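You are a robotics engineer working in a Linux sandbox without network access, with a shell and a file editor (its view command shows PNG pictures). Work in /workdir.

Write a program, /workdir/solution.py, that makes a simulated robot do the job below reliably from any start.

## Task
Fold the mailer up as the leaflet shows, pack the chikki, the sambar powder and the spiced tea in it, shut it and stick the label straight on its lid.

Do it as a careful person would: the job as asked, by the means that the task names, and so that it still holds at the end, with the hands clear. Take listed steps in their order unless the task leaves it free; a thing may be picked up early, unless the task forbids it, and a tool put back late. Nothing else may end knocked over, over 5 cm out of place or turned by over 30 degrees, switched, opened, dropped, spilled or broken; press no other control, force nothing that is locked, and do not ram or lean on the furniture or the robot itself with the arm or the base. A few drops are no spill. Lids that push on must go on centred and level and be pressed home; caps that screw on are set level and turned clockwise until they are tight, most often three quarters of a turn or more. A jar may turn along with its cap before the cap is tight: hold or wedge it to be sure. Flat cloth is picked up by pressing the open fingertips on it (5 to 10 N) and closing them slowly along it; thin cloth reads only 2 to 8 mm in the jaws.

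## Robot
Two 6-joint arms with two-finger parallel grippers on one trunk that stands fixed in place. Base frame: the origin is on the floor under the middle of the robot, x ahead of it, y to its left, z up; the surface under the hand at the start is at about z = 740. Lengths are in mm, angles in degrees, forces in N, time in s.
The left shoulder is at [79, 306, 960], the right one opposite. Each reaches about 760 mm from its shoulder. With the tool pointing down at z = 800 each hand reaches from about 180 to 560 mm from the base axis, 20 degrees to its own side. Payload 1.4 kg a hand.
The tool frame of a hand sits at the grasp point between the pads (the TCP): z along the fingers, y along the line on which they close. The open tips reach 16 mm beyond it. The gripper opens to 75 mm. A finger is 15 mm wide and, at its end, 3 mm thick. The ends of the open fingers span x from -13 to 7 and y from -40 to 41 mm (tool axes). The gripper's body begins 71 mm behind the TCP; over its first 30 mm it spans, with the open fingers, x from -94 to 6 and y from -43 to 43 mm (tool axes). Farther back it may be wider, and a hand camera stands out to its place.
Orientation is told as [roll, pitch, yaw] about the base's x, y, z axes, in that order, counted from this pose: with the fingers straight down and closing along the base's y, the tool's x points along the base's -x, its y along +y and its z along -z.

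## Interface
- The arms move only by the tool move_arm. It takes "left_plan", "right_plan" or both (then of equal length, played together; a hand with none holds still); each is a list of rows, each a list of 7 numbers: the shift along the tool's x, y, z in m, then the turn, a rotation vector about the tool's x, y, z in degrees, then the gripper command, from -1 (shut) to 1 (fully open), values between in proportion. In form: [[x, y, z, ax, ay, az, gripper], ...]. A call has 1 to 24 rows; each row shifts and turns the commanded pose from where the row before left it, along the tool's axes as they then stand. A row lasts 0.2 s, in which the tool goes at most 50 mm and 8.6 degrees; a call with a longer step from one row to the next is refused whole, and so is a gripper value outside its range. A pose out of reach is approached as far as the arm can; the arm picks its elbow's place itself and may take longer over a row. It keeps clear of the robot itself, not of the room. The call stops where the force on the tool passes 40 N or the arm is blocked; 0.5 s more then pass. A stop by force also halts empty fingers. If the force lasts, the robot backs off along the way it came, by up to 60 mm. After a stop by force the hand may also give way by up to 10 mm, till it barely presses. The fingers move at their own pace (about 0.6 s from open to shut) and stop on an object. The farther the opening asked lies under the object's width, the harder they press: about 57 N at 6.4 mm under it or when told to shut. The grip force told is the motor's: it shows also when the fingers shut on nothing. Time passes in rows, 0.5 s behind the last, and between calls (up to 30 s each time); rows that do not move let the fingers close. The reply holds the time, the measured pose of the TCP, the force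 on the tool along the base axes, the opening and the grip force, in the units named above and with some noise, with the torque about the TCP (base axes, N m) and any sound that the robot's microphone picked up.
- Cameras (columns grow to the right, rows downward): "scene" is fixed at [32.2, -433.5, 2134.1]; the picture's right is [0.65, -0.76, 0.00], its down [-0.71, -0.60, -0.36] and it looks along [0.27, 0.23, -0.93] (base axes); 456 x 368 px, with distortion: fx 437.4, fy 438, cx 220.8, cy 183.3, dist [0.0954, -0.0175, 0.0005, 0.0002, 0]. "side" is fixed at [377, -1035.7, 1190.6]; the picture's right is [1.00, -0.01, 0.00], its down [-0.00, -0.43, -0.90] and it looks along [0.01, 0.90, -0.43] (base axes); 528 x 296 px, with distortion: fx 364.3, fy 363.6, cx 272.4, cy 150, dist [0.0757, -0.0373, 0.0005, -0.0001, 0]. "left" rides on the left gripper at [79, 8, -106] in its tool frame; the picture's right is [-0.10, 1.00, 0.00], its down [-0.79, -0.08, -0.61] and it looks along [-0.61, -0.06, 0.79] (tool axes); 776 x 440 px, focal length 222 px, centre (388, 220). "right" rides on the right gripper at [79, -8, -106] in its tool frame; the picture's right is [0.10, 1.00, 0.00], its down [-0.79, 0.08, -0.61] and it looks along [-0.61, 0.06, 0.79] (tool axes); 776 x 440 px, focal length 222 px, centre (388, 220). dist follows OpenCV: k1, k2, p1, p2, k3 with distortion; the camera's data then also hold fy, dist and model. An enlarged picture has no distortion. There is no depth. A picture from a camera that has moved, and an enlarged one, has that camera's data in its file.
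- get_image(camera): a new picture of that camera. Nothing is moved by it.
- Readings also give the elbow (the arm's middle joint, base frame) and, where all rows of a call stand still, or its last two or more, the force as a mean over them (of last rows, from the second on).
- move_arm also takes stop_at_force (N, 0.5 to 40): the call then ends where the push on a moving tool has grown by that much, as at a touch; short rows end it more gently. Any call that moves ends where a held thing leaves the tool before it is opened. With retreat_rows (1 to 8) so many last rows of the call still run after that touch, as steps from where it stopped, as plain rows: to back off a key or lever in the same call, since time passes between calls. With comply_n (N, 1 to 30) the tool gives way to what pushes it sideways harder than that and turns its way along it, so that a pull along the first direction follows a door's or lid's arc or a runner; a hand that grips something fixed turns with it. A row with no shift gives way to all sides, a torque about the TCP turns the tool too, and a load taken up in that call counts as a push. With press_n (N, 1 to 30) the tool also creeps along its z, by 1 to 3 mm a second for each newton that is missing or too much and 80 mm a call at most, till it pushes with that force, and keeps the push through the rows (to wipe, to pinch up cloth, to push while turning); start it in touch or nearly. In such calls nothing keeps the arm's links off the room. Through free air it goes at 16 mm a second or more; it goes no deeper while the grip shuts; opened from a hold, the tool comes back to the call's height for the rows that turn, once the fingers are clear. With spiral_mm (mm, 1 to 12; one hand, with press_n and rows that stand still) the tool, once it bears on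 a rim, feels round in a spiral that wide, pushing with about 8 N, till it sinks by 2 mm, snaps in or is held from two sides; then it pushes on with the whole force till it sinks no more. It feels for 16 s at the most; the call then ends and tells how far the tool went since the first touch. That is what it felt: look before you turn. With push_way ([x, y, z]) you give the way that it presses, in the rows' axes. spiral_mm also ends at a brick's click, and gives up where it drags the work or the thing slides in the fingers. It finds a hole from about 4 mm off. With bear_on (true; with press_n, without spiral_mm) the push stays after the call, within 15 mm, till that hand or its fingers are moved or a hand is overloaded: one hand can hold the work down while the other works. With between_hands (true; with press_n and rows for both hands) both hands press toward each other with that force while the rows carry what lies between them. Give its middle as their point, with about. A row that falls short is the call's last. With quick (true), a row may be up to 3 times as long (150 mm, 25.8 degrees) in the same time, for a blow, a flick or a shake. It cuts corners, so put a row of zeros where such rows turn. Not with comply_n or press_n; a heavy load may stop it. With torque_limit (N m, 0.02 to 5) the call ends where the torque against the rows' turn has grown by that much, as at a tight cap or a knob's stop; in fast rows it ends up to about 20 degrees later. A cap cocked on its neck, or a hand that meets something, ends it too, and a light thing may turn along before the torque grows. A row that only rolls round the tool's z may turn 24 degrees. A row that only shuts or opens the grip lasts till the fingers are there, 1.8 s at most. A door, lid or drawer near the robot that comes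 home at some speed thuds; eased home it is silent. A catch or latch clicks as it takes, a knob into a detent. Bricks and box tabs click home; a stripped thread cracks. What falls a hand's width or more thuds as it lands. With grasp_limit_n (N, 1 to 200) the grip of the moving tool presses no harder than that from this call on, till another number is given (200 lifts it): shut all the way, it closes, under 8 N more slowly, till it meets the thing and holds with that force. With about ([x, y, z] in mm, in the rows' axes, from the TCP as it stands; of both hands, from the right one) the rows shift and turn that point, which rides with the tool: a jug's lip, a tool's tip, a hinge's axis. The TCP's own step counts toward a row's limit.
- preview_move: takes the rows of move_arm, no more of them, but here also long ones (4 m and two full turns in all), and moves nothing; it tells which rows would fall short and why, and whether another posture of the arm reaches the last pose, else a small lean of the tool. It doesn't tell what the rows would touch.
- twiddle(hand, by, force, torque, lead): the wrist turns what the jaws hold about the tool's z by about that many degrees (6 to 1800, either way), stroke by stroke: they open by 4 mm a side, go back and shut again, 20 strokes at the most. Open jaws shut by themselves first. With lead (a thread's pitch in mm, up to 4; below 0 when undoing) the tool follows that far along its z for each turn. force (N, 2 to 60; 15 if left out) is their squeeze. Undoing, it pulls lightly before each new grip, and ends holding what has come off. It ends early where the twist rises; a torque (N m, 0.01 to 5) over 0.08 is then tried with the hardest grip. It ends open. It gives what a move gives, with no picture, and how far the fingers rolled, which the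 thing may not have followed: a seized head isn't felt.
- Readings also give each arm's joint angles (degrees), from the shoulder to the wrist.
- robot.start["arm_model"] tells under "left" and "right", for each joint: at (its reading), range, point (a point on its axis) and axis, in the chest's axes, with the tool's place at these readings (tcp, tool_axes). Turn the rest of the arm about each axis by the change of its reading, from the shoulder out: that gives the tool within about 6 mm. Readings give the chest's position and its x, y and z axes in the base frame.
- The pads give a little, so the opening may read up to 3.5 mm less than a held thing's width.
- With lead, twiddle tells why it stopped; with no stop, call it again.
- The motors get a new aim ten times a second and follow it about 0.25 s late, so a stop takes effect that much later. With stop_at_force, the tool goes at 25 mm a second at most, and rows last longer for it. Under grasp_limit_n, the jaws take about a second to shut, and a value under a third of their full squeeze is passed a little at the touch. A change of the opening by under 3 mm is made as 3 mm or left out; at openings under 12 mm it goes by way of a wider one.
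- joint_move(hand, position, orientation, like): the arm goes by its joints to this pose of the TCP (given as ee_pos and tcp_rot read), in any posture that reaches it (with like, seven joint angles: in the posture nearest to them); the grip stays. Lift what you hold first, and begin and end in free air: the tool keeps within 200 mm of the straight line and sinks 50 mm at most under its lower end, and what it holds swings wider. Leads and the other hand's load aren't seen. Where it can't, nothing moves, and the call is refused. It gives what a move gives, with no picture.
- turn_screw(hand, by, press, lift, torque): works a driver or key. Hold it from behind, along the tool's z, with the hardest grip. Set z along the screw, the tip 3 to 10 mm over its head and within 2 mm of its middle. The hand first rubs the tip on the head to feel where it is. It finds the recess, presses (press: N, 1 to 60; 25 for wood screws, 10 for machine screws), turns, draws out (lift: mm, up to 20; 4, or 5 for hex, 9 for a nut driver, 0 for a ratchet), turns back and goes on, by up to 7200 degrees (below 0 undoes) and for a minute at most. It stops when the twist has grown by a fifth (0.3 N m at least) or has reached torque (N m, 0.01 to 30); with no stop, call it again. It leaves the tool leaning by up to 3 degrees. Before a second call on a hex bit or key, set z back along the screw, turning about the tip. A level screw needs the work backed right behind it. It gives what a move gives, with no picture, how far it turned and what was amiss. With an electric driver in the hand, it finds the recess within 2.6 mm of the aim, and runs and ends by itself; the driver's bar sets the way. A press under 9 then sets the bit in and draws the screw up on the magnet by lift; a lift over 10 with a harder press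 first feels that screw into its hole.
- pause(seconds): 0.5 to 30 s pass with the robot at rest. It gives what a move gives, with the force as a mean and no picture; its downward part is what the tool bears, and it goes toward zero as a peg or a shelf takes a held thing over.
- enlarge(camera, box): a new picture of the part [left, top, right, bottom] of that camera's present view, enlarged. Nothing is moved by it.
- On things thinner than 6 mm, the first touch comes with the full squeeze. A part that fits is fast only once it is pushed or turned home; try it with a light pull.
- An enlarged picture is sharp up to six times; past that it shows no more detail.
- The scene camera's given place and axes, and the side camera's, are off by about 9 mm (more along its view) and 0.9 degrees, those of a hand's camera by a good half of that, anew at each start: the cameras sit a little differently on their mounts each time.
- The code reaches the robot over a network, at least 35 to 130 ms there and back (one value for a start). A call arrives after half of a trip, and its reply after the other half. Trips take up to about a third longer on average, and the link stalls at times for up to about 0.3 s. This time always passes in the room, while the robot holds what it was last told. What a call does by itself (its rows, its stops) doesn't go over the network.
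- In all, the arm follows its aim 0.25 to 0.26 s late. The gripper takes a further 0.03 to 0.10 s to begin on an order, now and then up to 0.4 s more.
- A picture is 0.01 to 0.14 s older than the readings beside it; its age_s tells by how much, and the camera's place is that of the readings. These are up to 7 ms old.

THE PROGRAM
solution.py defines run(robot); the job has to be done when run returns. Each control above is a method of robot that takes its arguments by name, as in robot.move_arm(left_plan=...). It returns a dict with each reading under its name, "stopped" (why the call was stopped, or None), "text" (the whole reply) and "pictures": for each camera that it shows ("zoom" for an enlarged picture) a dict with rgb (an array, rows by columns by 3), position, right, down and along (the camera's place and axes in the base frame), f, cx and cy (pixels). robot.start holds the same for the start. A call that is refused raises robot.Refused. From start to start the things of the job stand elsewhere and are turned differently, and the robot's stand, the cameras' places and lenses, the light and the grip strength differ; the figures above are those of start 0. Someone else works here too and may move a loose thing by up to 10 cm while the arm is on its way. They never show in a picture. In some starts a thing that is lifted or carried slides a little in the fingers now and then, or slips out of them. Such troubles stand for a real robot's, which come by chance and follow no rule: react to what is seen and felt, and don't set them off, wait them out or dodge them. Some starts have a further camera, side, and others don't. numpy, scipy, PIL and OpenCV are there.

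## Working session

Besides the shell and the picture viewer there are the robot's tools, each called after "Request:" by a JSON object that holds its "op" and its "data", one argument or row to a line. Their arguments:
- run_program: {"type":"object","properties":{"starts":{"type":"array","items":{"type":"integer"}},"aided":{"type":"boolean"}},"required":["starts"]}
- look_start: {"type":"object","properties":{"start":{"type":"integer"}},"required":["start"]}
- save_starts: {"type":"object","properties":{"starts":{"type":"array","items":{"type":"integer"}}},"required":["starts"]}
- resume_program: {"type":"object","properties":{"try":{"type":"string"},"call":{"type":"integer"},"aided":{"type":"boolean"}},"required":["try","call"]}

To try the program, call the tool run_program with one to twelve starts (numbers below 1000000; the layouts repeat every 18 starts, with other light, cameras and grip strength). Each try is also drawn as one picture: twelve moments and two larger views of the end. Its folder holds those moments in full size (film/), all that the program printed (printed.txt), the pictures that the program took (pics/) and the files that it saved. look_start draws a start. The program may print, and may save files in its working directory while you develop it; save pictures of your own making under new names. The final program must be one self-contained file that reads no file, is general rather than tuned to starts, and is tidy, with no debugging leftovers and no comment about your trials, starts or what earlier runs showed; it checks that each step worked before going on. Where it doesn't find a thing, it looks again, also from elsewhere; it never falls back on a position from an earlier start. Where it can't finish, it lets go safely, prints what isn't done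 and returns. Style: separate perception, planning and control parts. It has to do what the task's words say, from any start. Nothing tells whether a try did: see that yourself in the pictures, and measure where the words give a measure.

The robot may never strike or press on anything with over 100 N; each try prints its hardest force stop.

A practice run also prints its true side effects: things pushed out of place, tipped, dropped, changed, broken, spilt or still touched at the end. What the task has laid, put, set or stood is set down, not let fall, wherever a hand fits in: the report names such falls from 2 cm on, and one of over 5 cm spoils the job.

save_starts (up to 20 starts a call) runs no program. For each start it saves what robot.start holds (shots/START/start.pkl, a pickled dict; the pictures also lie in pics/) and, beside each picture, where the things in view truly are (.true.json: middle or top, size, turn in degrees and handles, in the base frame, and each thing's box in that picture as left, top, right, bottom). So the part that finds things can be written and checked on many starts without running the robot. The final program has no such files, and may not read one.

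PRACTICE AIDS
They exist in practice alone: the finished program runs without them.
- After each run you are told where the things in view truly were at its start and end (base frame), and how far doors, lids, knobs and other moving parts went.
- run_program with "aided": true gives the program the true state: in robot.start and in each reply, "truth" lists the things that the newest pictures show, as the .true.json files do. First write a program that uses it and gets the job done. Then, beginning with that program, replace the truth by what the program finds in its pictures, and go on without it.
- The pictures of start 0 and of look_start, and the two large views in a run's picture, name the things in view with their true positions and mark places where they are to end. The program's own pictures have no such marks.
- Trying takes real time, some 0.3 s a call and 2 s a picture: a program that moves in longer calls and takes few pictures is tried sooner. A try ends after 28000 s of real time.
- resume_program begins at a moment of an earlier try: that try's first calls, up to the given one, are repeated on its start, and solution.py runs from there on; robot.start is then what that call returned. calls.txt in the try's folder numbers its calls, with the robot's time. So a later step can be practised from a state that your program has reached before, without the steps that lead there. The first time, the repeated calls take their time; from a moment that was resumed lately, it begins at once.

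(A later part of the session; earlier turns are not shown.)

```bash
cd /workdir && cp -r parts parts_v10 && cat parts/60_things.py && grep -n "move_for\|choose_place" parts/*.py && ls runs/097_start86/ck_* | tr '\n' ' '
```

```text
# ============================================================================
# Control: finding things, moving cartons, and bringing the mailer to its place
# ============================================================================

def survey(crew):
    """Finds the mailer and the other things, from further views as long as one is missing."""
    scene, shots, missing = crew.scene, [], ["mailer"]
    for view in VIEWS:
        new = crew.overview(*view)
        if "mailer" in missing and not scene.seek_mailer(new, np.r_[-180:180:4], 350):
            continue
        for shot in new if shots else ():
            scene.fit(shot)
        shots += new
        missing = scene.find_things(shots, CARTONS) if len(shots) > 2 else ["things"]
        if not missing:
            break
    require(not missing, "not found: " + ", ".join(missing))
    for hand in crew.hands:
        calibrate(crew, hand)
    scene.find_things(shots, CARTONS)
    scene.surveyed = True


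def calibrate(crew, hand):
    """Looks at the blank from several postures, from which the arm's own errors come out."""
    foot, shots = hand.linkage.foot * (1, 1, 0), []
    toward = crew.frame[:3, 3] * (1, 1, 0) - foot
    spot = foot + unit(toward) * min(np.linalg.norm(toward), 420) + EZ * crew.frame[2, 3]
    for height, pitch, lean, turn in ((55, 0, 0, 0), (80, 0, -25, -90), (80, -25, 15, -30)):
        rotation = (rot(EZ * (heading(toward) + 45 * hand.sign)) @ rot(EY * pitch) @ rot(EX * lean * hand.sign)
                    @ rot(EZ * turn * hand.sign))
        crew.swing(hand, crew.local(Aim(spot + EZ * height, rotation @ FINGERS_DOWN, 75)))
        crew.scene.look(hand)
        shots.append(crew.scene.shot)
    crew.scene.learn_fingertips(hand, shots)
    crew.park(hand)


def seek_carton(crew, name):
    """Finds a carton that has been dropped or moved."""
    for view in VIEWS:
        if crew.scene.find_carton([shot.colours() for shot in crew.overview(*view)], name, tumbled=True):
            return
    raise Unfinished(f"finding the {name}")


def seek_feeder(crew):
    scene = crew.scene
    for view in VIEWS:
        frame, share = scene.ground.feeder([shot.colours() for shot in crew.overview(*view)])
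        if share > 0.35:
            scene.feeder = frame
            return


def plan_carry(crew, name, choices):
    """How to take a carton to the first of some choices that there is room for, or else to the one with most.

    A choice is a function that gives, for a hand, the poses in the mailer's frame where it may set the carton down.
    """
    block, found = crew.scene.cartons[name], []
    for targets in choices:
        ways = [Carry(hand, crew.angles, block.size, crew.local(block.frame), targets(hand)) for hand in crew.hands]
        found.append(best_of(ways, crew.frame, crew.scene.neighbours(name)))
        if found[-1][0] > 0.35:
            break
    ease, carry = max(found, key=first)
    require(ease > -0.5, "no hand reaches it")
    return carry


def spare_targets(crew, name, free):
    """The choice of setting a carton down where the table is free."""
    scene = crew.scene
    return lambda hand: [crew.local(spot) for spot in spare_spots(scene.ground, free, hand, scene.blocks(but=name))]


def pick_up(crew, name, choices):
    scene, confirmed = crew.scene, False
    for _ in range(3):
        block, carry = scene.cartons[name], plan_carry(crew, name, choices)
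        hand = carry.hand
        crew.release(crew.other(hand))
        crew.make_way(crew.other(hand), carry.sweep(crew.frame))
        crew.swing(hand, carry.take(carry.source, 55).but(gap=75))
        scene.look(hand)
        if not scene.sharpen_carton(name) and not confirmed:
            seek_carton(crew, name)
            require(name in scene.cartons, "it lies in the box already")
            confirmed = np.linalg.norm((scene.cartons[name].frame - block.frame)[:3, 3]) < 20
        elif remoteness(block.frame, scene.cartons[name].frame) < 40:
            break
    else:
        raise Trouble("it keeps moving")
    source = crew.local(scene.cartons[name].frame)
    crew.go(hand, carry.take(source, 28), gain=0.8)
    crew.go(hand, carry.take(source), gain=0.5, step=15)
    del scene.cartons[name]
    crew.grip(hand, carry.take(source).but(gap=0), block.size[1] - 8, rows=6, grasp_limit_n=28)
    require(hand.gap < block.size[1] + 6, "the fingers aren't on its sides")
    hand.load, crew.carry = carry.load(), carry
    crew.go(hand, *[carry.take(source, up).but(gap=0) for up in (10, 60)])


def set_down(crew):
    carry, hand, in_box = crew.carry, crew.carry.hand, within_box(crew.carry.target)
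    crew.swing(hand, carry.put(0, 95 if in_box else 55))
    if in_box:
        crew.look(hand)
        crew.go(hand, carry.put(0, 70), gain=0.8)
    require(hand.gap > carry.size[1] - 8, "it has slipped out")
    crew.go(hand, carry.put(0, 28), gain=0.8, step=20)
    crew.go(hand, carry.put(0), step=8, may_stop=True)
    hand.load, free = None, crew.here(hand).but(gap=hand.gap + 6)
    crew.go(hand, *[free] * 4, free.backed(18), step=8, may_stop=True)
    crew.go(hand, free.backed(30), free.but(gap=free.gap - 10).backed(60), free.backed(100), grasp_limit_n=200)


def move_carton(crew, name, *choices):
    """Carries a carton to a target, from wherever it is now, and sees where it has come to lie."""
    scene = crew.scene
    try:
        if crew.carry is None:
            if name not in scene.cartons:
                return seek_carton(crew, name)
            pick_up(crew, name, choices)
        hand, target = crew.carry.hand, crew.carry.target
        set_down(crew)
    finally:
        if crew.carry and (crew.carry.hand.load is None or crew.carry.hand.gap < crew.carry.size[1] - 8):
            crew.carry.hand.load = crew.carry = None
    scene.expect({}, 0)
    scene.look(hand)
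    if not scene.find_carton([scene.shot.colours()], name, (crew.frame @ target)[:3, 3]):
        seek_carton(crew, name)


def clear_ground(crew, frames, balls):
    """Moves aside the cartons that lie where the mailer is to go, or the arms."""
    scene, ground = crew.scene, crew.scene.ground
    free = needed_ground(ground, frames, crew.angles, np.concatenate([balls, crew.needed]))
    for name in [name for name in CARTONS if name not in {*scene.packed, *crew.immovable}]:
        def clear():
            block = scene.cartons.get(name)
            cells = block and ground.cell(apply(block.frame, CORNERS * block.size))
            return name in scene.packed or (block is not None and free[tuple(cells.T)].min() > 0)

        crew.ensure(f"moving the {name} aside", clear, lambda: move_carton(crew, name, spare_targets(crew, name, free)),
                    4, lambda: crew.carry is None)
        if not clear():
            crew.immovable.add(name)


def shove(crew, nudges):
    """Both hands push the flat blank along by its notches."""
    move = nudges[0].move
    for each in nudges:
        crew.swing(each.hand, each.aim(0, 16, 50))
    before = crew.frame.copy()
    for hand in crew.hands:
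        crew.look(hand)
    require(remoteness(before, crew.frame) < 25, "the mailer has moved")
    for each in nudges:
        crew.go(each.hand, each.aim(0, 16, 10), gain=0.8)
    crew.together({each.hand: [each.aim(0, 16), each.aim(0, 16).pressing(3)] for each in nudges}, step=10)
    parts, ways = np.linspace(0, 1, 2 + int(remoteness(np.eye(4), move) / 10)), {}
    for each in nudges:
        aims = [each.aim(0, 16)] + [each.aim(part) for part in parts]
        ahead = [unit(b.place - a.place + 1e-6) for a, b in zip(aims, aims[1:])]
        ways[each.hand] = [aim.but(push=1.5 * way - 3 * EZ) for aim, way in zip(aims, ahead + ahead[-1:])]
    try:
        crew.together(ways)
        crew.together({each.hand: [each.aim(1, 0, 2), each.aim(1, 4, 12), each.aim(1, 4, 70)] for each in nudges})
    finally:
        crew.scene.place_mailer(crew.frame @ move, 12, 4)
    for hand in crew.hands:
        crew.look(hand)


def drag(crew, grip, goal):
    """One hand pulls the mailer along by a wall."""
    hand, base = grip.hand, crew.angles["base"]
    crew.engage(grip)
    crew.park(crew.other(hand), np.concatenate([grip.sweep(crew.frame), grip.sweep(goal)]), [goal])
    crew.take_hold(grip, 1)
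    aim, move = crew.here(hand).pressing(1), crew.local(goal)
    for parts in (np.linspace(0, 1, 6)[1:], [1]):
        crew.go(hand, *[aim.into(blend(np.eye(4), move, part)) for part in parts], step=15, gain=vec(0.8, 0.8, 0))
    crew.scene.place_mailer(goal, 6, 2)
    crew.release(hand)
    crew.scene.expect({name: crew.before[name] for name in ("base", "front")}, 3 + abs(base) / 4)
    crew.look(hand)


def bring_nearer(crew):
    """Gets the mailer nearer to its place, in the way that its present shape allows."""
    scene, goal = crew.scene, crew.place
    way = [blend(crew.frame, goal, part) for part in np.linspace(0, 1, 6)]
    if crew.angles["front"] < 60:
        nudges = plan_shove(crew.hands, crew.frame, goal, scene.ground, scene.fixed())
        require(nudges, "there is no way to shove it")
        way += [crew.frame @ blend(np.eye(4), nudges[0].move, part) for part in (0.5, 1)]
        before = crew.frame.copy()
        clear_ground(crew, way, np.concatenate([each.sweep(crew.frame) for each in nudges]))
        require(remoteness(before, crew.frame) < 25, "the mailer has moved")
        shove(crew, nudges)
    else:
        grips = [WallGrip(hand, crew.angles) for hand in crew.hands if rolled(crew.angles, -hand.sign)]
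        grips = grips or [Straddle(hand, crew.angles) for hand in crew.hands]
        grip = max(grips, key=lambda each: min(each.choose(frame, scene.fixed()) for frame in (goal, crew.frame)))
        clear_ground(crew, way, grip.sweep(crew.frame))
        drag(crew, grip, goal)


def move_for(crew, steps, bearable):
    """Brings the mailer to where some steps have room, and clears the cartons out of their way."""
    scene = crew.scene
    crew.place = choose_place(steps, crew.frame.copy(), crew.angles, scene.ground, scene.fixed(), crew.depth, bearable)
    sweeps = [best_of(each, crew.place, scene.fixed())[1].sweep(crew.place) for each in steps]
    crew.needed = np.concatenate(sweeps + [crew.needed] * (len(steps) == 1))
    crew.ensure("bringing the mailer within reach", lambda: remoteness(crew.frame, crew.place) < 22,
                lambda: bring_nearer(crew), 4, lambda: True)
    clear_ground(crew, [crew.frame], crew.needed)


def make_room(crew, *manoeuvres):
    """Of manoeuvres with the same end, the one with most room, once the mailer lies where there is enough."""
    move_for(crew, [manoeuvres], 0.45)
    return best_of(manoeuvres, crew.frame, crew.scene.blocks())[1]
parts/46_layout.py:60:def choose_place(steps, frame, angles, ground, blocks, depth, bearable):
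parts/60_things.py:218:def move_for(crew, steps, bearable):
parts/60_things.py:221:    crew.place = choose_place(steps, crew.frame.copy(), crew.angles, scene.ground, scene.fixed(), crew.depth, bearable)
parts/60_things.py:231:    move_for(crew, [manoeuvres], 0.45)
parts/62_walls.py:209:    move_for(crew, [[scoop], [roll], [side_holder(crew, hand, True)[0]]], 0.45)
parts/62_walls.py:228:    move_for(crew, [[roll], [holder]], 0.45)
parts/70_job.py:18:    move_for(crew, foresee_front_and_back(*crew.hands), 0.1)
parts/70_job.py:28:    move_for(crew, foresee_sides(*crew.hands, crew.angles), 0.3)
parts/70_job.py:58:    move_for(crew, foresee_lid(*crew.hands, crew.angles), 0.1)
runs/097_start86/ck_112.pkl runs/097_start86/ck_22.pkl runs/097_start86/ck_34.pkl runs/097_start86/ck_45.pkl runs/097_start86/ck_66.pkl runs/097_start86/ck_76.pkl runs/097_start86/ck_94.pkl runs/097_start86/ck_ground.pkl 
```

```bash
cd /workdir && cat parts/62_walls.py parts/70_job.py
```

```text
# ============================================================================
# Control: folding the walls
# ============================================================================

def rolled(angles, side):
    return angles["outer", side] > 82 and sum(angles[name] for name in strip(side)) > 255


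def seated(side):
    return {**dict(zip(strip(side), (90, 85, 95))), **dict.fromkeys(ears(side), 89.5)}


def sprung(side):
    """The shape of a rolled side wall whose tabs haven't held."""
    return dict(zip(strip(side) + ears(side), (51, 44, 63, 85, 72)))


def start_panel(crew, name):
    """Bends a flat panel so far that a finger gets at it."""
    lever = crew.engage(make_room(crew, *levers(*crew.hands, crew.angles, name)))
    hand, aim, wide, tight, force = lever.hand, lever.aim, lever.span + 8, lever.span - 14, 20
    crew.approach(hand, lambda: aim(0, wide, wide, up=30))
    for squeeze in (14, 15, 17):
        crew.go(hand, aim(0, wide, wide, up=10), gain=vec(0.7, 0.7, 0))
        crew.go(hand, aim(0, wide, wide), aim(0, wide, wide, 6, pinning=0), aim(0, wide, wide, force, pinning=0.6),
                step=4)
        crew.go(hand, *[aim(0, lever.span, tight, force, pinning=0.7, pull=3)] * 6, grasp_limit_n=squeeze)
        if abs(hand.gap - lever.span + 0.5) < 3.5 or squeeze > 16:
            break
        crew.insist(hand, aim(0, lever.span, hand.gap + 4, 6), aim(0, wide, wide, up=4), step=20)
        lever.rest, force = lever.rest + 0.7, force + 2  # the pinning finger has slid, or the other one has stuck
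    require(hand.gap > lever.span - 8, "the fingers shut on nothing")
    span, tilts, hand.trim = hand.gap, np.linspace(0, lever.top, int(lever.top / 3) + 2)[1:], np.zeros(3)
    shares = np.interp(tilts, (30, 45), (1, 0.85))
    way = [aim(tilt, span, tight, force * share, pull=lever.pull * share) for tilt, share in zip(tilts, shares)]
    crew.strain(hand, aim(0, span, tight, force, pinning=0.8, pull=lever.pull), *way)
    crew.wait(lever.hold)
    tilt, free = lever.top / 2 + 4, min(hand.gap + 10, 75)
    crew.go(hand, aim(tilt, span, tight, force, pull=lever.pull / 2), aim(tilt, span, free, 0.7 * force),
            aim(tilt, span, free, 6), step=20, may_stop=True)
    crew.insist(hand, aim(tilt, span, free, up=8), aim(0, span, free, up=60), step=20)
    expected = dict.fromkeys([name] + ["base"] * (name == "back"), 0.3 * (lever.top - 7))
    crew.scene.expect({lever.panel.parent: 0} if name[0] == "inner" else {}, 1, 5)
    unhook = (lambda: free_finger(crew, hand, aim(0, span, free, up=3))) if name == "back" else None
    crew.inspect(hand, expected, 7, crew.short_of(expected), unhook)


def base_holder(crew, hand):
    return Press(hand, crew.angles, [(-hand.sign * x, y, CARD) for x in (10, 40) for y in (-15, 15)], ["table", "base"])


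def free_finger(crew, hand, down):
    """A fingertip wedged in a slit has lifted the blank: it is put down again, and held while that hand leaves."""
    up, holder = crew.here(hand), base_holder(crew, crew.other(hand))
    crew.insist(hand, down, step=15)
    hand.hold = base_holder(crew, hand)  # so that it isn't sent out of the other one's way
    crew.choose(holder, hand.balls())
    crew.take_hold(holder, 12)
    hand.hold = None
    crew.insist(hand, up, step=10)
    crew.release(holder.hand)
    crew.scene.expect({}, 0, 8)


def fold_front(crew):
    hand, angles = crew.right, crew.angles
    holder = Press(crew.left, angles, [(x, 85, CARD) for x in (-20, -50)], ["table"] + NAMES,
                   [stance(180, lean) for lean in (-40, -30, -20)], 75)
    push = crew.engage(make_room(crew, PushOver(hand, angles)), holder)

    def at_edge(drive=0, load=0.0, out=0, up=0):
        return push.aim(angles["front"], min(push.WIDTH * sind(angles["front"]), 22), drive, load, out, up)

    def driving(angle):
        over = np.interp(angle, (50, 90), (min(push.WIDTH * sind(start), 22), 18))
        return push.aim(angle, over, np.interp(angle, (10, 30, 60, 90), (6, 4, 1, 0)))

    crew.approach(hand, lambda: at_edge(out=14, up=40))
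    start = angles["front"]
    crew.go(hand, at_edge(out=12, up=10), gain=0.8)
    crew.go(hand, at_edge(out=12), at_edge(out=12).pressing(2), step=5)
    if start < 40:
        crew.go(hand, at_edge().but(push=(0, 3, -2)), at_edge(5, 0.3), step=4)
    stops = [start] + [angle for angle in (30, 50, 70, 90, 108, 122, 133, 142) if angle > start + 5] + [push.top] * 3
    for a, b in zip(stops, stops[1:]):
        crew.go(hand, *map(driving, np.linspace(a, b, 5)[1:]), gain=0.6)
    crew.wait(5)
    crew.ease_off(hand, *[push.aim(90 + (push.top - 90) * part, 18, 0, part) for part in np.linspace(1, 0, 5)])
    crew.go(hand, push.aim(80, 18, 0, 0), push.aim(80, 18, 0, 0, up=50))
    crew.scene.expect({("front ear", side): -10 for side in SIDES}, 8)
    expected = {"front": spring_back(push.TOP)}
    crew.inspect(hand, expected, 6, crew.short_of(expected))


def fold_back(crew):
    scene, angles = crew.scene, crew.angles
    lift = make_room(crew, *[LiftBack(hand, angles) for hand in crew.hands])
    hand, bias = lift.hand, 0.0
    crew.engage(lift, Straddle(crew.other(hand), angles), 16)

    def lead(start, end, slant, load=1.0, gain=0.7):
        """Leads the wall to a shape, sees with the other hand's camera how far it falls short, and tells that."""
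        nonlocal bias
        aims = [lift.aim(shape, slant, 0, load) for shape in np.linspace(start, end, 5)[1:]]
        blocked = crew.strain(hand, *aims)
        require(hand.gap > 1, "the wing has slipped out")
        if blocked:
            return 0
        back, lid = (placed(name, lift.shape(*end))[:3, 2] for name in ("back", "lid"))
        twist = turn_of(crew.local(hand.tcp)[:3, :3] @ aims[-1].rotation.T)[0]
        felt = end[0] + np.degrees((crew.miss(hand, aims[-1]) - lid * np.radians(twist) * 48) @ back / 62.7)
        scene.expect_lid(felt + bias, end[0] + end[1] + twist, {lift.wing: end[2], "front": 93, "base": 0})
        if scene.look(crew.other(hand)):
            bias = angles["back"] - felt
        hand.trim = (hand.trim + gain * back * np.radians(end[0] - angles["back"]) * 62.7).clip(-18, 18)
        return end[0] - angles["back"]

    scene.expect({name: angles[name] for name in ("back", "lid")}, 5)
    crew.approach(hand, lambda: lift.ready(55).moved(EZ * 10))
    crew.go(hand, lift.ready(44), gain=0.8)
    crew.go(hand, lift.ready(), gain=0.8)
    now, slant = (angles["back"], angles["lid"], lift.FOLD), lift.variant[0]
    for index, shapes in enumerate(lift.lifts):
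        if index:
            crew.wait(2)
            hand.trim *= 0.3
            lead(now, (spring_back(now[0]) + 2, now[1] / 2, lift.FOLD), slant, 0.2, 0)
            now, hand.trim = (angles["back"] - 2, angles["lid"], lift.FOLD), np.zeros(3)
            slants = np.r_[slant, np.linspace(slant, lift.variant[index], 5), lift.variant[index]]
            crew.go(hand, *[lift.aim(now, each, 14, 0) for each in slants])
        slant = lift.variant[index]
        crew.grip(hand, lift.aim(now, slant, 0, 0), rows=3)
        for shape in shapes:
            short, now = lead(now, shape, slant), shape
    if short > 3:
        lead(now, now, slant)
    crew.wait(5)
    way = np.linspace((*now, 1), (*lift.END, 0), 8)[1:]
    crew.ease_off(hand, *[lift.aim(each[:3], slant, 0, each[3]) for each in way])
    crew.insist(hand, *[lift.aim(lift.END, slant, 34, 0)] * 3, lift.aim(lift.END, slant, 34, 0, 50))
    scene.expect({lift.wing: 10, "front": crew.before["front"]}, 6)
    crew.inspect(hand, {"back": lift.END[0] - 4, "lid": lift.END[1]})


def fold_ear(crew, hand, name):
    side, angles = -hand.sign, crew.angles
    holder = Press(crew.other(hand), angles, [(-side * 140, y, CARD) for y in (-40, 0, 40)], ["table"] + strip(-side))
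    fold = crew.engage(make_room(crew, EarFold(hand, angles, name)), holder)
    top = fold.variant[2]
    more = shortfall(angles[name], top)

    def bent(angle, gap=0, out=0):
        return fold.aim(gap, out, fold.shape(angle))

    crew.approach(hand, lambda: fold.ready(26, 50), [{name: angles[name] + off} for off in (-26, -13, 13)])
    crew.go(hand, fold.ready(26, 35), gain=0.8)
    crew.go(hand, fold.ready(26), gain=0.5, step=20)
    crew.grip(hand, fold.ready(0), rows=3)
    crew.go(hand, *map(bent, np.linspace(fold.start(), top, 22)[1:]), turn=7)
    require(hand.gap > 1, "the ear has slipped out")
    axis = placed(fold.wall, fold.shape(0))[:3, :3] @ PANELS[name].axis
    lag = turn_of(bent(top).rotation @ crew.local(hand.tcp)[:3, :3].T) @ axis
    if np.linalg.norm(crew.miss(hand, bent(top))) < 8:
        crew.go(hand, *[bent(top + lag.clip(0, 6) + more)] * 3)
    crew.wait(4)
    rest = spring_back(top) + 2
    crew.go(hand, *map(bent, np.linspace(top, rest, 9)[1:]), turn=7)
    crew.insist(hand, *[bent(rest, 22)] * 3, bent(rest, 22, 50))
    crew.inspect(hand, {name: rest}, 5)


def side_holder(crew, hand, rolling):
    """How the other hand holds the mailer while this one works on its side wall."""
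    other, side, angles = crew.other(hand), -hand.sign, crew.angles
    if rolled(angles, -side):
        return WallGrip(other, angles), 12
    if rolling:
        return EarGrip(other, angles, ("back ear", -side)), 8
    return base_holder(crew, other), 17


def scoop_up(crew, scoop):
    """Gets a finger under a side strip that lies almost flat, and lifts its end."""
    hand = scoop.hand
    crew.approach(hand, lambda: scoop.under(255, 40))
    low = np.clip(30 * sind(crew.angles["inner", scoop.side]) - 1.5, 2.5, 6)  # half way between table and card
    crew.go(hand, scoop.under(245, 12), gain=0.8)
    crew.go(hand, scoop.under(240, low), gain=0.6)
    deepest, held = scoop.under(218, low), scoop.aim(scoop.shape(*scoop.WAY[0]))
    crew.go(hand, deepest.but(push=-EX * scoop.side), step=6)
    crew.go(hand, *[deepest.toward(held, part) for part in (0.25, 0.5, 0.75)])
    crew.grip(hand, held, rows=3)


def pinch_up(crew, scoop):
    """Takes a side strip whose end stands off the table already."""
    hand = scoop.hand
    crew.approach(hand, lambda: scoop.aim(scoop.now(), 34, 50))
    crew.go(hand, scoop.aim(scoop.now(), 34, 32), gain=0.8)
    crew.go(hand, scoop.aim(scoop.now(), 34), gain=0.5)
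    crew.grip(hand, scoop.aim(scoop.now()), rows=3)


def raise_side(crew, hand):
    scoop = Scoop(hand, crew.angles)
    roll = Roll(hand, {**crew.angles, **scoop.shape(*scoop.END)})
    move_for(crew, [[scoop], [roll], [side_holder(crew, hand, True)[0]]], 0.45)
    crew.engage(scoop, *side_holder(crew, hand, False))

    def way(a, b):
        return [scoop.aim(scoop.shape(*each)) for each in np.linspace(a, b, 5)[1:]]

    (pinch_up if scoop.aim(scoop.now()).place[2] > 28 else scoop_up)(crew, scoop)
    for a, b in zip(scoop.WAY, scoop.WAY[1:]):
        crew.go(hand, *way(a, b), gain=0.5, step=20)
    require(hand.gap > 1, "the wall has slipped out")
    crew.wait(3)
    crew.go(hand, *way(scoop.WAY[-1], scoop.END), step=20)
    rest = scoop.shape(*scoop.END)
    crew.insist(hand, *[scoop.aim(rest, 25)] * 3, scoop.aim(rest, 25, 45))
    crew.inspect(hand, rest, 7)


def roll_side(crew, hand):
    roll, (holder, force) = Roll(hand, crew.angles), side_holder(crew, hand, True)
    move_for(crew, [[roll], [holder]], 0.45)
    crew.engage(roll, holder, force)
    crew.approach(hand, lambda: roll.ready(25))
    crew.keep_upright(crew.other(hand))
    crew.go(hand, roll.ready(12), gain=0.8)
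    clicks, way = crew.motion.clicks, roll.way()
    crew.doubts[roll.side] = sprung(roll.side)
    for each in way[:-1]:
        gain = 0.5 if each[0] < 110 else vec(0, 0, 0.5 * (each[0] < 140))
        stop = crew.insist(hand, roll.aim(*each), gain=gain, step=10)
        require(not stop, stop)
    shut = roll.aim(*way[-1]).on_point((0, 0, 16)).but(gap=0).pressing(0)
    for up in (4, 9):
        crew.insist(hand, *[shut.moved(EZ * up)] * 4)
        if hand.gap < 11:
            break
        crew.insist(hand, *[shut.moved(EZ * 9).but(gap=hand.gap + 6)] * 2)  # the tabs have jammed on the base
    require(5 < hand.gap < 11, "the wall isn't between the fingers")
    draw_tabs_in(crew, hand, shut.moved(crew.miss(hand, shut) * (0, 1, 1) - hand.trim * (0, 1, 1)), 7, clicks)
    for squeeze in (None, 9, 12):
        if squeeze:
            crew.attempt("tucking a side wall in", lambda: tuck_side(crew, hand, squeeze, clicks))
        if rolled(crew.angles, roll.side) or crew.motion.clicks > clicks:
            crew.attempt("pressing a side wall home", lambda: seat_side(crew, hand))
        if crew.motion.clicks >= clicks + 2 or not rolled(crew.angles, roll.side):
            break
    if crew.motion.clicks > clicks:
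        del crew.doubts[roll.side]
        crew.scene.lock(seated(roll.side))


def draw_tabs_in(crew, hand, shut, squeeze, clicks):
    """The fingers hold the rolled wall lightly and slide down on it, which takes its inner side along."""
    crew.insist(hand, *[shut.pressing(2)] * 6, grasp_limit_n=squeeze)
    if hand.squeeze > squeeze + 9:  # too hard a grip holds the tabs beside their slots
        crew.insist(hand, *[shut.but(gap=hand.gap + 4)] * 2)
        crew.insist(hand, *[shut.pressing(2)] * 7, grasp_limit_n=squeeze + 1)
    height = crew.miss(hand, shut)[2]
    for force in (8, 13, 17, 21, 25):
        if crew.motion.clicks < clicks + 2 and crew.miss(hand, shut)[2] > height - 6:
            crew.insist(hand, *[shut.pressing(force)] * 2)
    crew.wait(2)
    crew.withdraw(hand, 80)
    crew.inspect(hand, seated(-hand.sign), 4)


def tuck_side(crew, hand, squeeze, clicks):
    """Takes a rolled wall whose tabs stand beside their slots between the fingers again."""
    grip = WallGrip(hand, crew.angles)
    crew.choose(grip, crew.other(hand).balls())
    crew.approach(hand, lambda: grip.aim(32, 50))
    crew.go(hand, grip.aim(32, 32), gain=0.8)
    crew.go(hand, grip.aim(24, -14), gain=0.5, step=20)
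    draw_tabs_in(crew, hand, grip.aim(0, -14), squeeze, clicks)


def seat_side(crew, hand):
    """Presses a rolled wall down, so that its tabs click home."""
    side = -hand.sign
    press = Press(hand, crew.angles, [(side * (WALL_X - 1), -10, WALL_TOP)], walls(side))
    crew.choose(press, crew.other(hand).balls())
    crew.take_hold(press, 22)
    crew.release(hand)
    crew.inspect(hand, seated(side), 4)


# ============================================================================
# The job, in the leaflet's order
# ============================================================================

def fold(crew, what, name, wanted, enough, action, *arguments):
    """Repeats an action till a crease stands at the wanted angle."""
    crew.ensure(what, lambda: crew.angles[name] > wanted, lambda: action(crew, *arguments), 3,
                lambda: crew.angles[name] > enough)


def find_everything(crew):
    crew.ensure("finding the things", lambda: crew.scene.surveyed, lambda: survey(crew), 2)


def fold_front_and_back(crew):
    move_for(crew, foresee_front_and_back(*crew.hands), 0.1)
    for side in SIDES:
        fold(crew, "starting a side wall", ("inner", side), 7, 4, start_panel, ("inner", side))
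    fold(crew, "starting the front wall", "front", 8, 5, start_panel, "front")
    fold(crew, "folding the front wall", "front", 85, 70, fold_front)
    fold(crew, "starting the back wall", "back", 9, 6, start_panel, "back")
    fold(crew, "folding the back wall", "back", 62, 54, fold_back)


def fold_ears(crew):
    move_for(crew, foresee_sides(*crew.hands, crew.angles), 0.3)
    for hand in (crew.right, crew.left):
        for name, wanted in zip(ears(-hand.sign), (83, 62)):
            fold(crew, "folding an ear", name, wanted, 54, fold_ear, hand, name)


def fold_sides(crew):
    """The first wall to be rolled needs its front ear well folded in; it then holds the front wall for the second."""
    right_ear, left_ear = (crew.angles["front ear", side] for side in SIDES)
    hands = (crew.left, crew.right) if right_ear < min(83, left_ear - 2) else (crew.right, crew.left)

    def loose():
        return [hand for hand in hands if not rolled(crew.angles, -hand.sign)]

    def roll():
        hand = loose()[0]
        fold(crew, "raising a side wall", ("outer", -hand.sign), 35, 25, raise_side, hand)
        roll_side(crew, hand)
        if crew.doubts and not loose():
            crew.release(crew.other(hand))
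            crew.inspect(crew.other(hand), seated(hand.sign), 4)

    crew.ensure("rolling the side walls", lambda: not loose(), roll, 7)
    if not crew.doubts:
        crew.scene.lock({"base": 0, "front": 89.5, "back": 89.5})


def pack_cartons(crew):
    scene = crew.scene
    crew.depth = 50
    move_for(crew, foresee_lid(*crew.hands, crew.angles), 0.1)
    for name in BERTHS:
        aside = spare_targets(crew, name, needed_ground(scene.ground, [crew.frame], crew.angles, crew.needed))
        crew.ensure(f"packing the {name}", lambda: name in scene.packed,
                    lambda: move_carton(crew, name, lambda hand: berths(name), aside), 10)


def close_lid(crew):
    fold(crew, "raising the lid", "lid", -10, -20, raise_lid)
    for hand in (crew.right, crew.left):
        fold(crew, "folding a wing", ("wing", -hand.sign), 45, 25, fold_wing, hand)
        fold(crew, "folding a wing on", ("wing", -hand.sign), 85, 80, roll_wing, hand)
    fold(crew, "folding the flap", "flap", 52, 42, fold_flap)
    fold(crew, "shutting the lid", "lid", 83, 80, shut_lid)


def label_lid(crew):
    crew.scene.label_margin = 0
    crew.ensure("sticking the label on", lambda: crew.scene.label is not None, lambda: stick_label(crew), 3)
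    skew = wrap(heading(crew.scene.label[:, 0]), 180)
    if abs(skew) > 5:
        raise Unfinished(f"the label is {abs(skew):.0f} degrees askew")


STEPS = {"find the things": find_everything, "fold the front and back walls": fold_front_and_back,
         "fold the ears": fold_ears, "fold the side walls": fold_sides, "pack the cartons": pack_cartons,
         "shut the lid": close_lid, "stick the label straight on the lid": label_lid}


def run(robot):
    crew, left_to_do = Crew(robot), list(STEPS)
    try:
        while left_to_do:
            STEPS[left_to_do[0]](crew)
            left_to_do.pop(0)
    except (Unfinished, robot.Refused) as what:
        print(f"Failed: {what}. Not done: {'; '.join(left_to_do)}.")
    if crew.carry is not None:
        crew.carry.variant = (*crew.carry.variant[:-1], crew.carry.source)
        crew.attempt("putting a carton back", lambda: set_down(crew))
    crew.stand_clear()
```

```bash
cd /workdir && cat dev/log.py dev/ck.py && grep -n "==\|!!!" runs/097_start86/log.txt | cut -c1-200 && sed -n 1,200p parts/42_aims.py
```

```text
# ---------------------------------------------------------------- development logging
import pickle, time, traceback
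np.set_printoptions(precision=1,suppress=True,linewidth=200)
LOGF=open('log.txt','w'); DATA=[]; TANG={}; TRUE={}; CREW=[None]; RB=[None]; FAKE=False; STOP_AFTER=None
def P(*a): print(*a,file=LOGF,flush=True)
_print=print
def print(*a,**k):
    if k: return _print(*a,**k)
    _print('!!! #%d'%RB[0].n,*a,file=LOGF,flush=True); NT[0]+=1
    if NT[0]>MAXT: raise Halt()
GUARD=False; NT=[0]; MAXT=9; MAXCLOCK=1600
class Halt(BaseException): pass
TNAMES={'mailer front wall':'front','mailer back wall':'back','mailer lid':'lid','mailer tuck flap':'flap'}
for s_,w_ in ((1,'right'),(-1,'left')):
    TNAMES.update({f'mailer {w_} front ear':('front ear',s_),f'mailer {w_} back ear':('back ear',s_),f'mailer {w_} outer wall':('outer',s_),f'mailer {w_} wall top':('top',s_),f'mailer {w_} inner wall':('inner',s_),f'mailer {w_} lid wing':('wing',s_),f'mailer {w_} wing':('wing',s_)})
def short(k): return k if isinstance(k,str) else ''.join(str(w)[0] for w in k[0].split())+('+-'[k[1]<0] if k[0]!='thing' else str(k[1]))
def xyz(F): return '(%.0f %.0f %.0f)'%(F[0,3],F[1,3],heading(F[:,0]))
class Count:
    def __init__(s,robot): s.r,s.n,s.start,s.Refused,s.clock=robot,0,robot.start,robot.Refused,0; s.upd(robot.start)
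    def upd(s,r):
        s.clock=r.get('clock',s.clock)
        for t in r.get('truth',[]):
            TRUE[t['name']]=t
            if t['name'] in TNAMES and 'now' in t: TANG[TNAMES[t['name']]]=t['now']
    def __getattr__(s,k):
        def f(**a):
            if s.clock>MAXCLOCK: raise Halt()
            s.n+=1; r=getattr(s.r,k)(**a); s.upd(r)
            if r.get('stopped'): P('#%d'%s.n,'STOP',k,[x for x in a if 'plan' in x],r['stopped'][:150])
            for l in r.get('text','').split('\n'):
                if 'heard' in l or 'now the measured' in l: P('#%d'%s.n,'TEXT',l[:150])
            return r
        return f
def shape(names=None):
    c=CREW[0]; t=TRUE.get('mailer'); o='E'+xyz(c.frame)+(' T(%.0f %.0f %.0f t%s)'%(*t['centre'][:2],t['yaw'],t['tilt']) if t else '')
    return o+' '+' '.join('%s=%d/%d'%(short(k),round(v),round(TANG.get(k,0))) for k,v in c.angles.items() if (k in names if names is not None else abs(v)>2.5 or abs(TANG.get(k,0))>2.5) or abs(v-TANG.get(k,v))>7)
def thing(n):
    t=TRUE.get(n); return '%s T(%.0f %.0f %.0f y%.0f t%s)'%(n[:6],*t['centre'],t['yaw'],t.get('tilt')) if t else ''
def brief(v):
    if isinstance(v,tuple): return '('+','.join(map(brief,v))+')'
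    if isinstance(v,np.ndarray) and v.shape==(3,3): return 't%d>%d,c%d'%(round(np.degrees(np.arccos(np.clip(-v[2,2],-1,1)))),round(heading(-v[:,2])),round(heading(v[:,0])))
    if isinstance(v,np.ndarray) and v.shape==(4,4): return xyz(v)
    return str(v)
def limits(m,F,blocks,other):
    o=[]
    for a,ch in m.stages():
        q,mar=m.hand.errors.reading_for(a.into(F).tcp); d=Room(F,{**m.angles,**ch},blocks,other,m.touched).eases(arm_balls(m.hand.errors,q,a.gap),m.working); lim=Linkage.LIMITS
        j=np.minimum(q-lim[:,0],lim[:,1]-q); d['J%d'%(j.argmin()+1) if j.min()<=mar+0.01 else 'reach']=(mar-3)/11; n=min(d,key=d.get); o.append('%.1f%s'%(d[n],short(n)))
    return ' '.join(o)
def wrap_(owner,name,after=None,before=None):
    f=getattr(owner,name) if owner else globals()[name]
    def g(*a,**k):
        if before: before(*a,**k)
        r=f(*a,**k)
        if after: after(r,*a,**k)
        return r
    setattr(owner,name,g) if owner else globals().__setitem__(name,g)
def arg(x): return x.name[0].upper() if isinstance(x,Hand) else short(x) if isinstance(x,(str,tuple)) and len(x) and isinstance(x[0],str) else type(x).__name__ if isinstance(x,Manoeuvre) else ''
for n_ in 'survey calibrate seek_carton pick_up set_down shove drag start_panel fold_front fold_back fold_ear raise_side roll_side tuck_side draw_tabs_in free_finger seek_feeder seat_side fold_on_lid roll_wing shut_lid take_label lay_label smooth_label stick_label'.split():
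    wrap_(None,n_,before=lambda c,*a,n=n_,**k:P('== #%d t%.0f cpu%.0f'%(RB[0].n,RB[0].clock,time.process_time()),n,*[arg(x) for x in a]),
          after=lambda r,c,*a,n=n_,**k:P('   ->',*([thing('label')] if 'label' in n else [thing(x) for x in CARTONS] if n in('pick_up','set_down','seek_carton') else [shape()])))
wrap_(None,'survey',after=lambda r,c:P('   things',*['%s%s %s'%(n[:6],xyz(b.frame),thing(n)) for n,b in c.scene.cartons.items()],'feeder',xyz(c.scene.feeder),thing('label feeder'),'edge',xyz(c.scene.ground.edge),'leaflet',c.scene.leaflet and xyz(c.scene.leaflet.frame)))
wrap_(None,'choose_place',after=lambda r,st,*a:remoteness(r,a[0])>1 and P('   place',xyz(r),*['%s%s %.2f'%(type(m).__name__[:6],m.hand.name[0].upper(),e) for x in st for e,m in [best_of(x,r,a[3])] if e<0.6]))
wrap_(None,'plan_shove',after=lambda r,h,F,*a:P('   plan_shove',r and (xyz(F@r[0].move),[(n.spot[:2],brief(n.variant)) for n in r])))
wrap_(None,'best_of',after=lambda r,ms,F,bl:isinstance(r[1],Carry) and P('   carry',r[1].hand.name[0].upper(),'%.2f'%r[0],brief(r[1].variant),limits(r[1],F,bl,None)))
wrap_(None,'plan_stick',after=lambda r,h,F,a,s,bl,t:P('   plan_stick',r.hand.name,r.variant,limits(r,F,bl,None)))
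wrap_(None,'route',after=lambda r,*a,**k:r[1]<12 and P('   route room %.0f'%r[1],len(r[0])))
wrap_(Crew,'choose',after=lambda r,c,m,o=None:P('   choose',type(m).__name__,m.hand.name[0].upper(),'%.2f'%r,brief(m.variant),limits(m,c.frame,c.scene.blocks(),o) if r<0.6 else ''))
wrap_(Crew,'recover',after=lambda r,c:P('   recovered',shape()))
wrap_(Crew,'park',before=lambda c,h,*a:P('   park',h.name[0].upper()))
wrap_(Crew,'__init__',after=lambda r,c,*a:CREW.__setitem__(0,c))
wrap_(Crew,'grip',after=lambda r,c,h,*a,**k:P('   #%d grip %.1f'%(RB[0].n,h.gap)))
def went(r,c,h,*aims,**k):
    e=c.miss(h,aims[-1]); F=np.array(c.motion.reply[h.name+'_wrist_force'])@c.frame[:3,:3]
    P('     #%d go %s'%(RB[0].n,h.name[0].upper()),aims[-1].place,'e',e,'trim',h.trim,'F',F,'g%.1f'%h.gap+('/%.0f'%c.motion.reply[h.name+'_grip_force'] if h.gap<25 and h.aim.gap<h.gap else ''),' '.join('%s=%d'%(short(k),round(v)) for k,v in TANG.items() if abs(v-LAST.get(k,0))>1.5)); LAST.update({k:v for k,v in TANG.items() if abs(v-LAST.get(k,0))>1.5})
LAST={}
wrap_(Crew,'go',after=went)
def before_fit(s,shot,guesses=()):
    DATA.append(dict(n=RB[0].n,cam=shot.hand.name,values=s.belief.values.copy(),cov=np.float32(s.belief.covariance),postures=[h.errors.posture for h in s.hands],q=[h.q for h in s.hands],gaps=[h.gap for h in s.hands],palettes={h.name:v for h,v in s.palettes.items()},guesses=list(guesses),ang=dict(TANG),truth=dict(TRUE)))
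    s.was=apply(inverse(s.frame)@shot.hand.tcp,(0,0,16))
def after_fit(r,s,shot,guesses=()):
    sk=Fit(s.belief,shot.view,shot.hand.errors,shot.camera).sketch(); m_=sk.matches(); s.quality,s.points=m_.sum()/(len(m_)+5),len(m_)
    P('    #%d look %s %s q%.2f/%d'%(RB[0].n,shot.hand.name[0].upper(),r,s.quality,s.points),'d',apply(inverse(s.frame)@shot.hand.tcp,(0,0,16))-s.was,shape(guesses[0] if guesses else ()))
    im=np.clip(shot.view.rgb,0,255).astype(np.uint8).copy()
    for p,q in zip(sk.pixels,sk.matches()): cv2.circle(im,(int(p[0]*4),int(p[1]*4)),4,(0,255,0) if q>.4 else (255,0,0),-1,shift=2)
    cv2.putText(im,'%d %s %.2f'%(RB[0].n,shot.hand.name,s.quality),(5,430),0,0.6,(255,255,0),2); cv2.imwrite('look_%04d_%s.jpg'%(RB[0].n,shot.hand.name[0]),im[...,::-1])
wrap_(Scene,'fit',after=after_fit,before=before_fit)
wrap_(Scene,'find_carton',after=lambda r,s,sg,n,*a,**k:P('    find',r,n,xyz(s.cartons[n].frame) if n in s.cartons else 'BOX'*bool(r),thing(n)))
wrap_(Scene,'sharpen_carton',after=lambda r,s,n:P('    sharpen',r,xyz(s.cartons[n].frame),thing(n)))
wrap_(Scene,'find_label',after=lambda r,s,*a:P('    label %.2f'%r[1],xyz(r[0]),thing('label')))
class Pk(pickle.Pickler):
    def persistent_id(s,o):
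        if isinstance(o,type) and globals().get(o.__name__) is o and o.__module__==Crew.__module__: return 'C'+o.__name__
        if o is RB[0]: return 'robot'
        if isinstance(o,Shot) or (isinstance(o,dict) and 'left_ee_pos' in o): return 'none'
        if isinstance(o,tuple) and len(o)==3 and isinstance(o[0],list) and isinstance(o[1],np.ndarray) and isinstance(o[2],list): return 'none'
        if isinstance(o,Ground) and not s.whole: return 'ground'
def dump(o,f,whole=False):
    with open(f,'wb') as h: p=Pk(h); p.whole=whole; p.dump(o)
def load(f,ground=None):
    u=type('U',(pickle.Unpickler,),{'persistent_load':lambda s,i:{'robot':RB[0],'none':None,'ground':ground}[i] if i[0]!='C' else globals()[i[1:]]})
    return u(open(f,'rb')).load()
def restore(run,n):
    c=load('/workdir/runs/%s/ck_%d.pkl'%(run,n),load('/workdir/runs/%s/ck_ground.pkl'%run)); b=c.scene.belief
    for eye,part in b.part.items(): eye.values=b.values[part[0]:part[-1]+1]
    if not hasattr(c,'doubts'): c.doubts=c.scene.doubts={}
    if not hasattr(c,"stick"): c.stick=None
    if not hasattr(c,"tried"): c.tried=[]
    if not hasattr(b,"give"): b.give=np.array([0.2 if name == "base" or name[0] == "top" else 1 for name in NAMES])
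    CREW[0]=c; RB[0].n=n; c.motion.reply=RB[0].start; return c
def checkpoint(c,*a,**k):
    import os
    if GUARD and TRUE and max(abs(c.angles[k]-TANG.get(k,c.angles[k])) for k in ('front','back','lid',('outer',1),('outer',-1)))>28: P('GUARD',shape()); raise Halt()
    if c.scene.surveyed:
        if not os.path.exists('ck_ground.pkl'): dump(c.scene.ground,'ck_ground.pkl',True)
        dump(c,'ck_%d.pkl'%RB[0].n)
for n_ in 'move_carton shove drag start_panel fold_front fold_back fold_ear raise_side roll_side seat_side raise_lid fold_wing fold_flap roll_wing shut_lid stick_label'.split(): wrap_(None,n_,before=checkpoint)
_run=run; RESUME=None; TWEAK=lambda robot:None
def run(robot):
    RB[0]=Count(robot); TWEAK(robot); pickle.dump({k:v for k,v in robot.start.items()},open('start.pkl','wb'))
    if STOP_AFTER:
        for k in list(STEPS)[STOP_AFTER:]: del STEPS[k]
    try:
        if RESUME: RESUME[2](restore(*RESUME[:2]))
        else: _run(RB[0])
    except Halt: P('HALT')
    except Exception: P('CRASH',traceback.format_exc()[-1200:])
    P('END #%d t%.0f cpu%.0f'%(RB[0].n,RB[0].clock,time.process_time()),shape(),thing('label'),*[thing(x) for x in CARTONS])
    pickle.dump(DATA,open('data.pkl','wb'))
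import sys,glob,json,pickle,os
for f in sorted(glob.glob('/workdir/parts/*.py')): exec(compile(open(f).read(),f,'exec'))
np.set_printoptions(precision=1,suppress=True,linewidth=200)
def load(f,ground=None):
    u=type('U',(pickle.Unpickler,),{'persistent_load':lambda s,i:{'robot':None,'none':None,'ground':ground}[i] if i[0]!='C' else globals()[i[1:]]})
    return u(open(f,'rb')).load()
def restore(run,n):
    c=load('/workdir/runs/%s/ck_%d.pkl'%(run,n),load('/workdir/runs/%s/ck_ground.pkl'%run)); b=c.scene.belief
    for eye,part in b.part.items(): eye.values=b.values[part[0]:part[-1]+1]
    return c
2:== #0 t0 cpu1 survey
10:== #8 t8 cpu5 calibrate L
16:== #15 t27 cpu8 calibrate R
29:== #22 t42 cpu15 pick_up sambar powder 
39:== #28 t62 cpu18 set_down
47:== #34 t73 cpu18 shove 
55:== #45 t91 cpu20 start_panel i+
58:== #45 t91 cpu25 shove 
76:== #66 t133 cpu28 start_panel i-
87:== #76 t155 cpu29 start_panel front
102:!!! #89 starting the front wall: the fingers shut on nothing
108:== #94 t192 cpu33 start_panel front
123:!!! #107 starting the front wall: the fingers shut on nothing
129:== #112 t225 cpu38 start_panel front
144:!!! #125 starting the front wall: the fingers shut on nothing
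150:!!! #130 Failed: starting the front wall. Not done: fold the front and back walls; fold the ears; fold the side walls.


# ============================================================================
# Planning: aims for a hand, and manoeuvres made of them
# ============================================================================

class Aim:
    """Where a point of the hand is to be, how the tool is turned, how far it is open and how it pushes there."""

    def __init__(self, place, rotation, gap=0.0, on=(0, 0, 16), push=(0, 0, 0)):
        self.on, self.gap, self.push = np.array(on, float), float(gap), np.array(push, float)
        self.place, self.rotation = np.array(place, float), rotation

    @property
    def tcp(self):
        return pose(self.place - self.rotation @ self.on, self.rotation)

    def but(self, **changes):
        return Aim(**{**vars(self), **changes})

    def moved(self, shift):
        return self.but(place=self.place + shift)

    def on_point(self, on):
        """The same pose of the tool, told by another of its points."""
        return self.but(on=on, place=apply(self.tcp, on))

    def backed(self, distance):
        return self.moved(-self.rotation[:, 2] * distance)

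    def pressing(self, force):
        return self.but(push=-EZ * force)

    def into(self, frame):
        """This aim, given in a frame, in the frame's parent."""
        turn = frame[:3, :3]
        return self.but(place=apply(frame, self.place), rotation=turn @ self.rotation, push=turn @ self.push)

    def toward(self, goal, part):
        start = apply(self.tcp, goal.on)
        return Aim(start + (goal.place - start) * part,
                   self.rotation @ rot(turn_of(self.rotation.T @ goal.rotation) * part),
                   self.gap + (goal.gap - self.gap) * part, goal.on, self.push + (goal.push - self.push) * part)


def stance(camera, lean=0, pitch=0):
    """The tool's rotation with its camera toward a heading, its body leaning to +x and its fingers pitched to +y."""
    return rot(EX * pitch) @ rot(EY * lean) @ rot(EZ * (camera - 180)) @ FINGERS_DOWN


def make_stances(tilts):
    """Rotations of the tool, spread evenly over these tilts from straight down."""
    return [rot(vec(cosd(way), sind(way), 0) * tilt) @ rot(EZ * roll) @ FINGERS_DOWN for tilt in tilts
            for way in np.linspace(0, 360, 1 + int(27 * sind(tilt)), endpoint=False) for roll in range(0, 360, 20)]


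STANCES = make_stances((0, 12, 24, 36, 48))


def touch(place, rotation, way=-EZ, gap=0.0):
    """The aim that puts the fingertips' foremost point along a way at a place."""
    local, balls = way @ rotation, hand_balls(gap)[:8]
    weights = np.exp(balls @ local / 1.5)
    middle = weights @ balls / weights.sum()
    return Aim(place, rotation, gap, middle + local * ((balls @ local).max() + 1.8 - middle @ local))


def pinch(name, spot, way, flip, angles, gap=0.0, out=0.0):
    """Fingers on both faces of a panel, at a spot of the flat blank and pointing along a heading there."""
    pointing = vec(cosd(way), sind(way), 0)
    aim = Aim(vec(*spot, CARD / 2) - pointing * out, tool_axes(pointing, EZ * flip), gap)
    return aim.into(placed(name, angles))


def moment(angle, length, rest=0):
    """The moment, in N mm, with which a crease of this length resists being bent from its rest to an angle."""
    return np.sign(angle) * 2.2 * length * np.radians(np.clip(abs(angle) - rest, 0, 0.343 * abs(angle) + 7))


def spring_back(angle):
    """The angle at which a crease comes to rest after being held at this one."""
    return 0.635 * (angle - 10.6)


def shortfall(angle, top):
    """If a fold to a top angle has left a crease a little too open, how much farther the next one is to go."""
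    return np.clip((spring_back(top) + 1 - angle) / 0.635, 0, 8) * (angle > 0.7 * spring_back(top))


def between(angles, target, parts):
    """Shapes on the way from some crease angles to a target."""
    return [{name: angles[name] + (angle - angles[name]) * part for name, angle in target.items()} for part in parts]


class Manoeuvre:
    """What one hand does, in the mailer's frame. It has variants, of which the one with most room is chosen."""

    touched, working = (), 30  # what the fingers may meet, and with how many mm of their ends
    leeway, changes = 60, [{}]  # of a hold: how far the hand draws back from it, and the shapes that it lasts through

    def __init__(self, hand, angles):
        """angles: the mailer's crease angles, which looks may keep up to date."""
        self.hand, self.side, self.angles = hand, -hand.sign, angles
        self.variant = self.table = None

    def variants(self):
        raise NotImplementedError

    def stages(self):
        """Telling moments of the present variant: each an aim, and the crease angles that have changed by then."""
        raise NotImplementedError

    def cost(self):
        """How much of its room the present variant is worth less than the best liked."""
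        return 0.0

    def tabulate(self):
        variants, costs, groups = list(self.variants()), [], {}
        for index, self.variant in enumerate(variants):
            costs.append(self.cost())
            for aim, changes in self.stages():
                groups.setdefault((4 * round(aim.gap / 4), *changes.items()), []).append((index, aim.tcp))
        groups = [(gap, {**self.angles, **dict(changes)}, *map(np.array, zip(*rows)))
                  for (gap, *changes), rows in groups.items()]
        return variants, np.array(costs), groups

    def rate(self, frame, blocks, other_arm=None):
        """The variants, their costs and their eases: 1 is ample, under 0.25 may brush, under 0 is out of reach."""
        self.table = variants, costs, groups = self.table or self.tabulate()
        eases, postures = np.full(len(variants), 1.3), []
        for _, _, indices, tcps in groups:
            q, margin = self.hand.errors.reading_for(frame @ tcps)
            np.minimum.at(eases, indices, (margin - 3) / 11)
            postures.append(q)
        for (gap, angles, indices, _), q in zip(groups, postures):
            hopeful = eases[indices] > min(-0.7, eases.max() - 0.01)
            if hopeful.any():
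                room = Room(frame, angles, blocks, other_arm, self.touched)
                found = room.eases(arm_balls(self.hand.errors, q[hopeful], gap), self.working)
                np.minimum.at(eases, indices[hopeful], np.min(list(found.values()), 0))
        return variants, costs, eases

    def choose(self, frame, blocks, other_arm=None):
        """Takes the best variant and tells its ease."""
        variants, costs, eases = self.rate(frame, blocks, other_arm)
        best = (eases - costs * step(eases, 0, 0.5)).argmax()
        self.variant = variants[best]
        return eases[best]

    def sweep(self, frame):
        """The balls of the arm at each stage."""
        return np.array([self.hand.balls_at(aim.into(frame)) for aim, _ in self.stages()])

    def shapes(self):
        """The first, the middle and the last of the shapes that the mailer goes through."""
        changes = [changes for _, changes in self.stages()]
        return [changes[0], changes[len(changes) // 2], changes[-1]]


def roomiest(hand, aims, rooms):
    """The first of some aims at which an arm has ample room, or else the one at which it has most."""
    return max(aims, key=lambda aim: min(45, *(room.gap(hand.balls_at(aim)) for room in rooms)))


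def best_of(manoeuvres, frame, blocks):
    """Of manoeuvres with the same end, the ease of the one with most room, and that one."""
    return max(((each.choose(frame, blocks) - each.cost() / 2, each) for each in manoeuvres), key=first)
```

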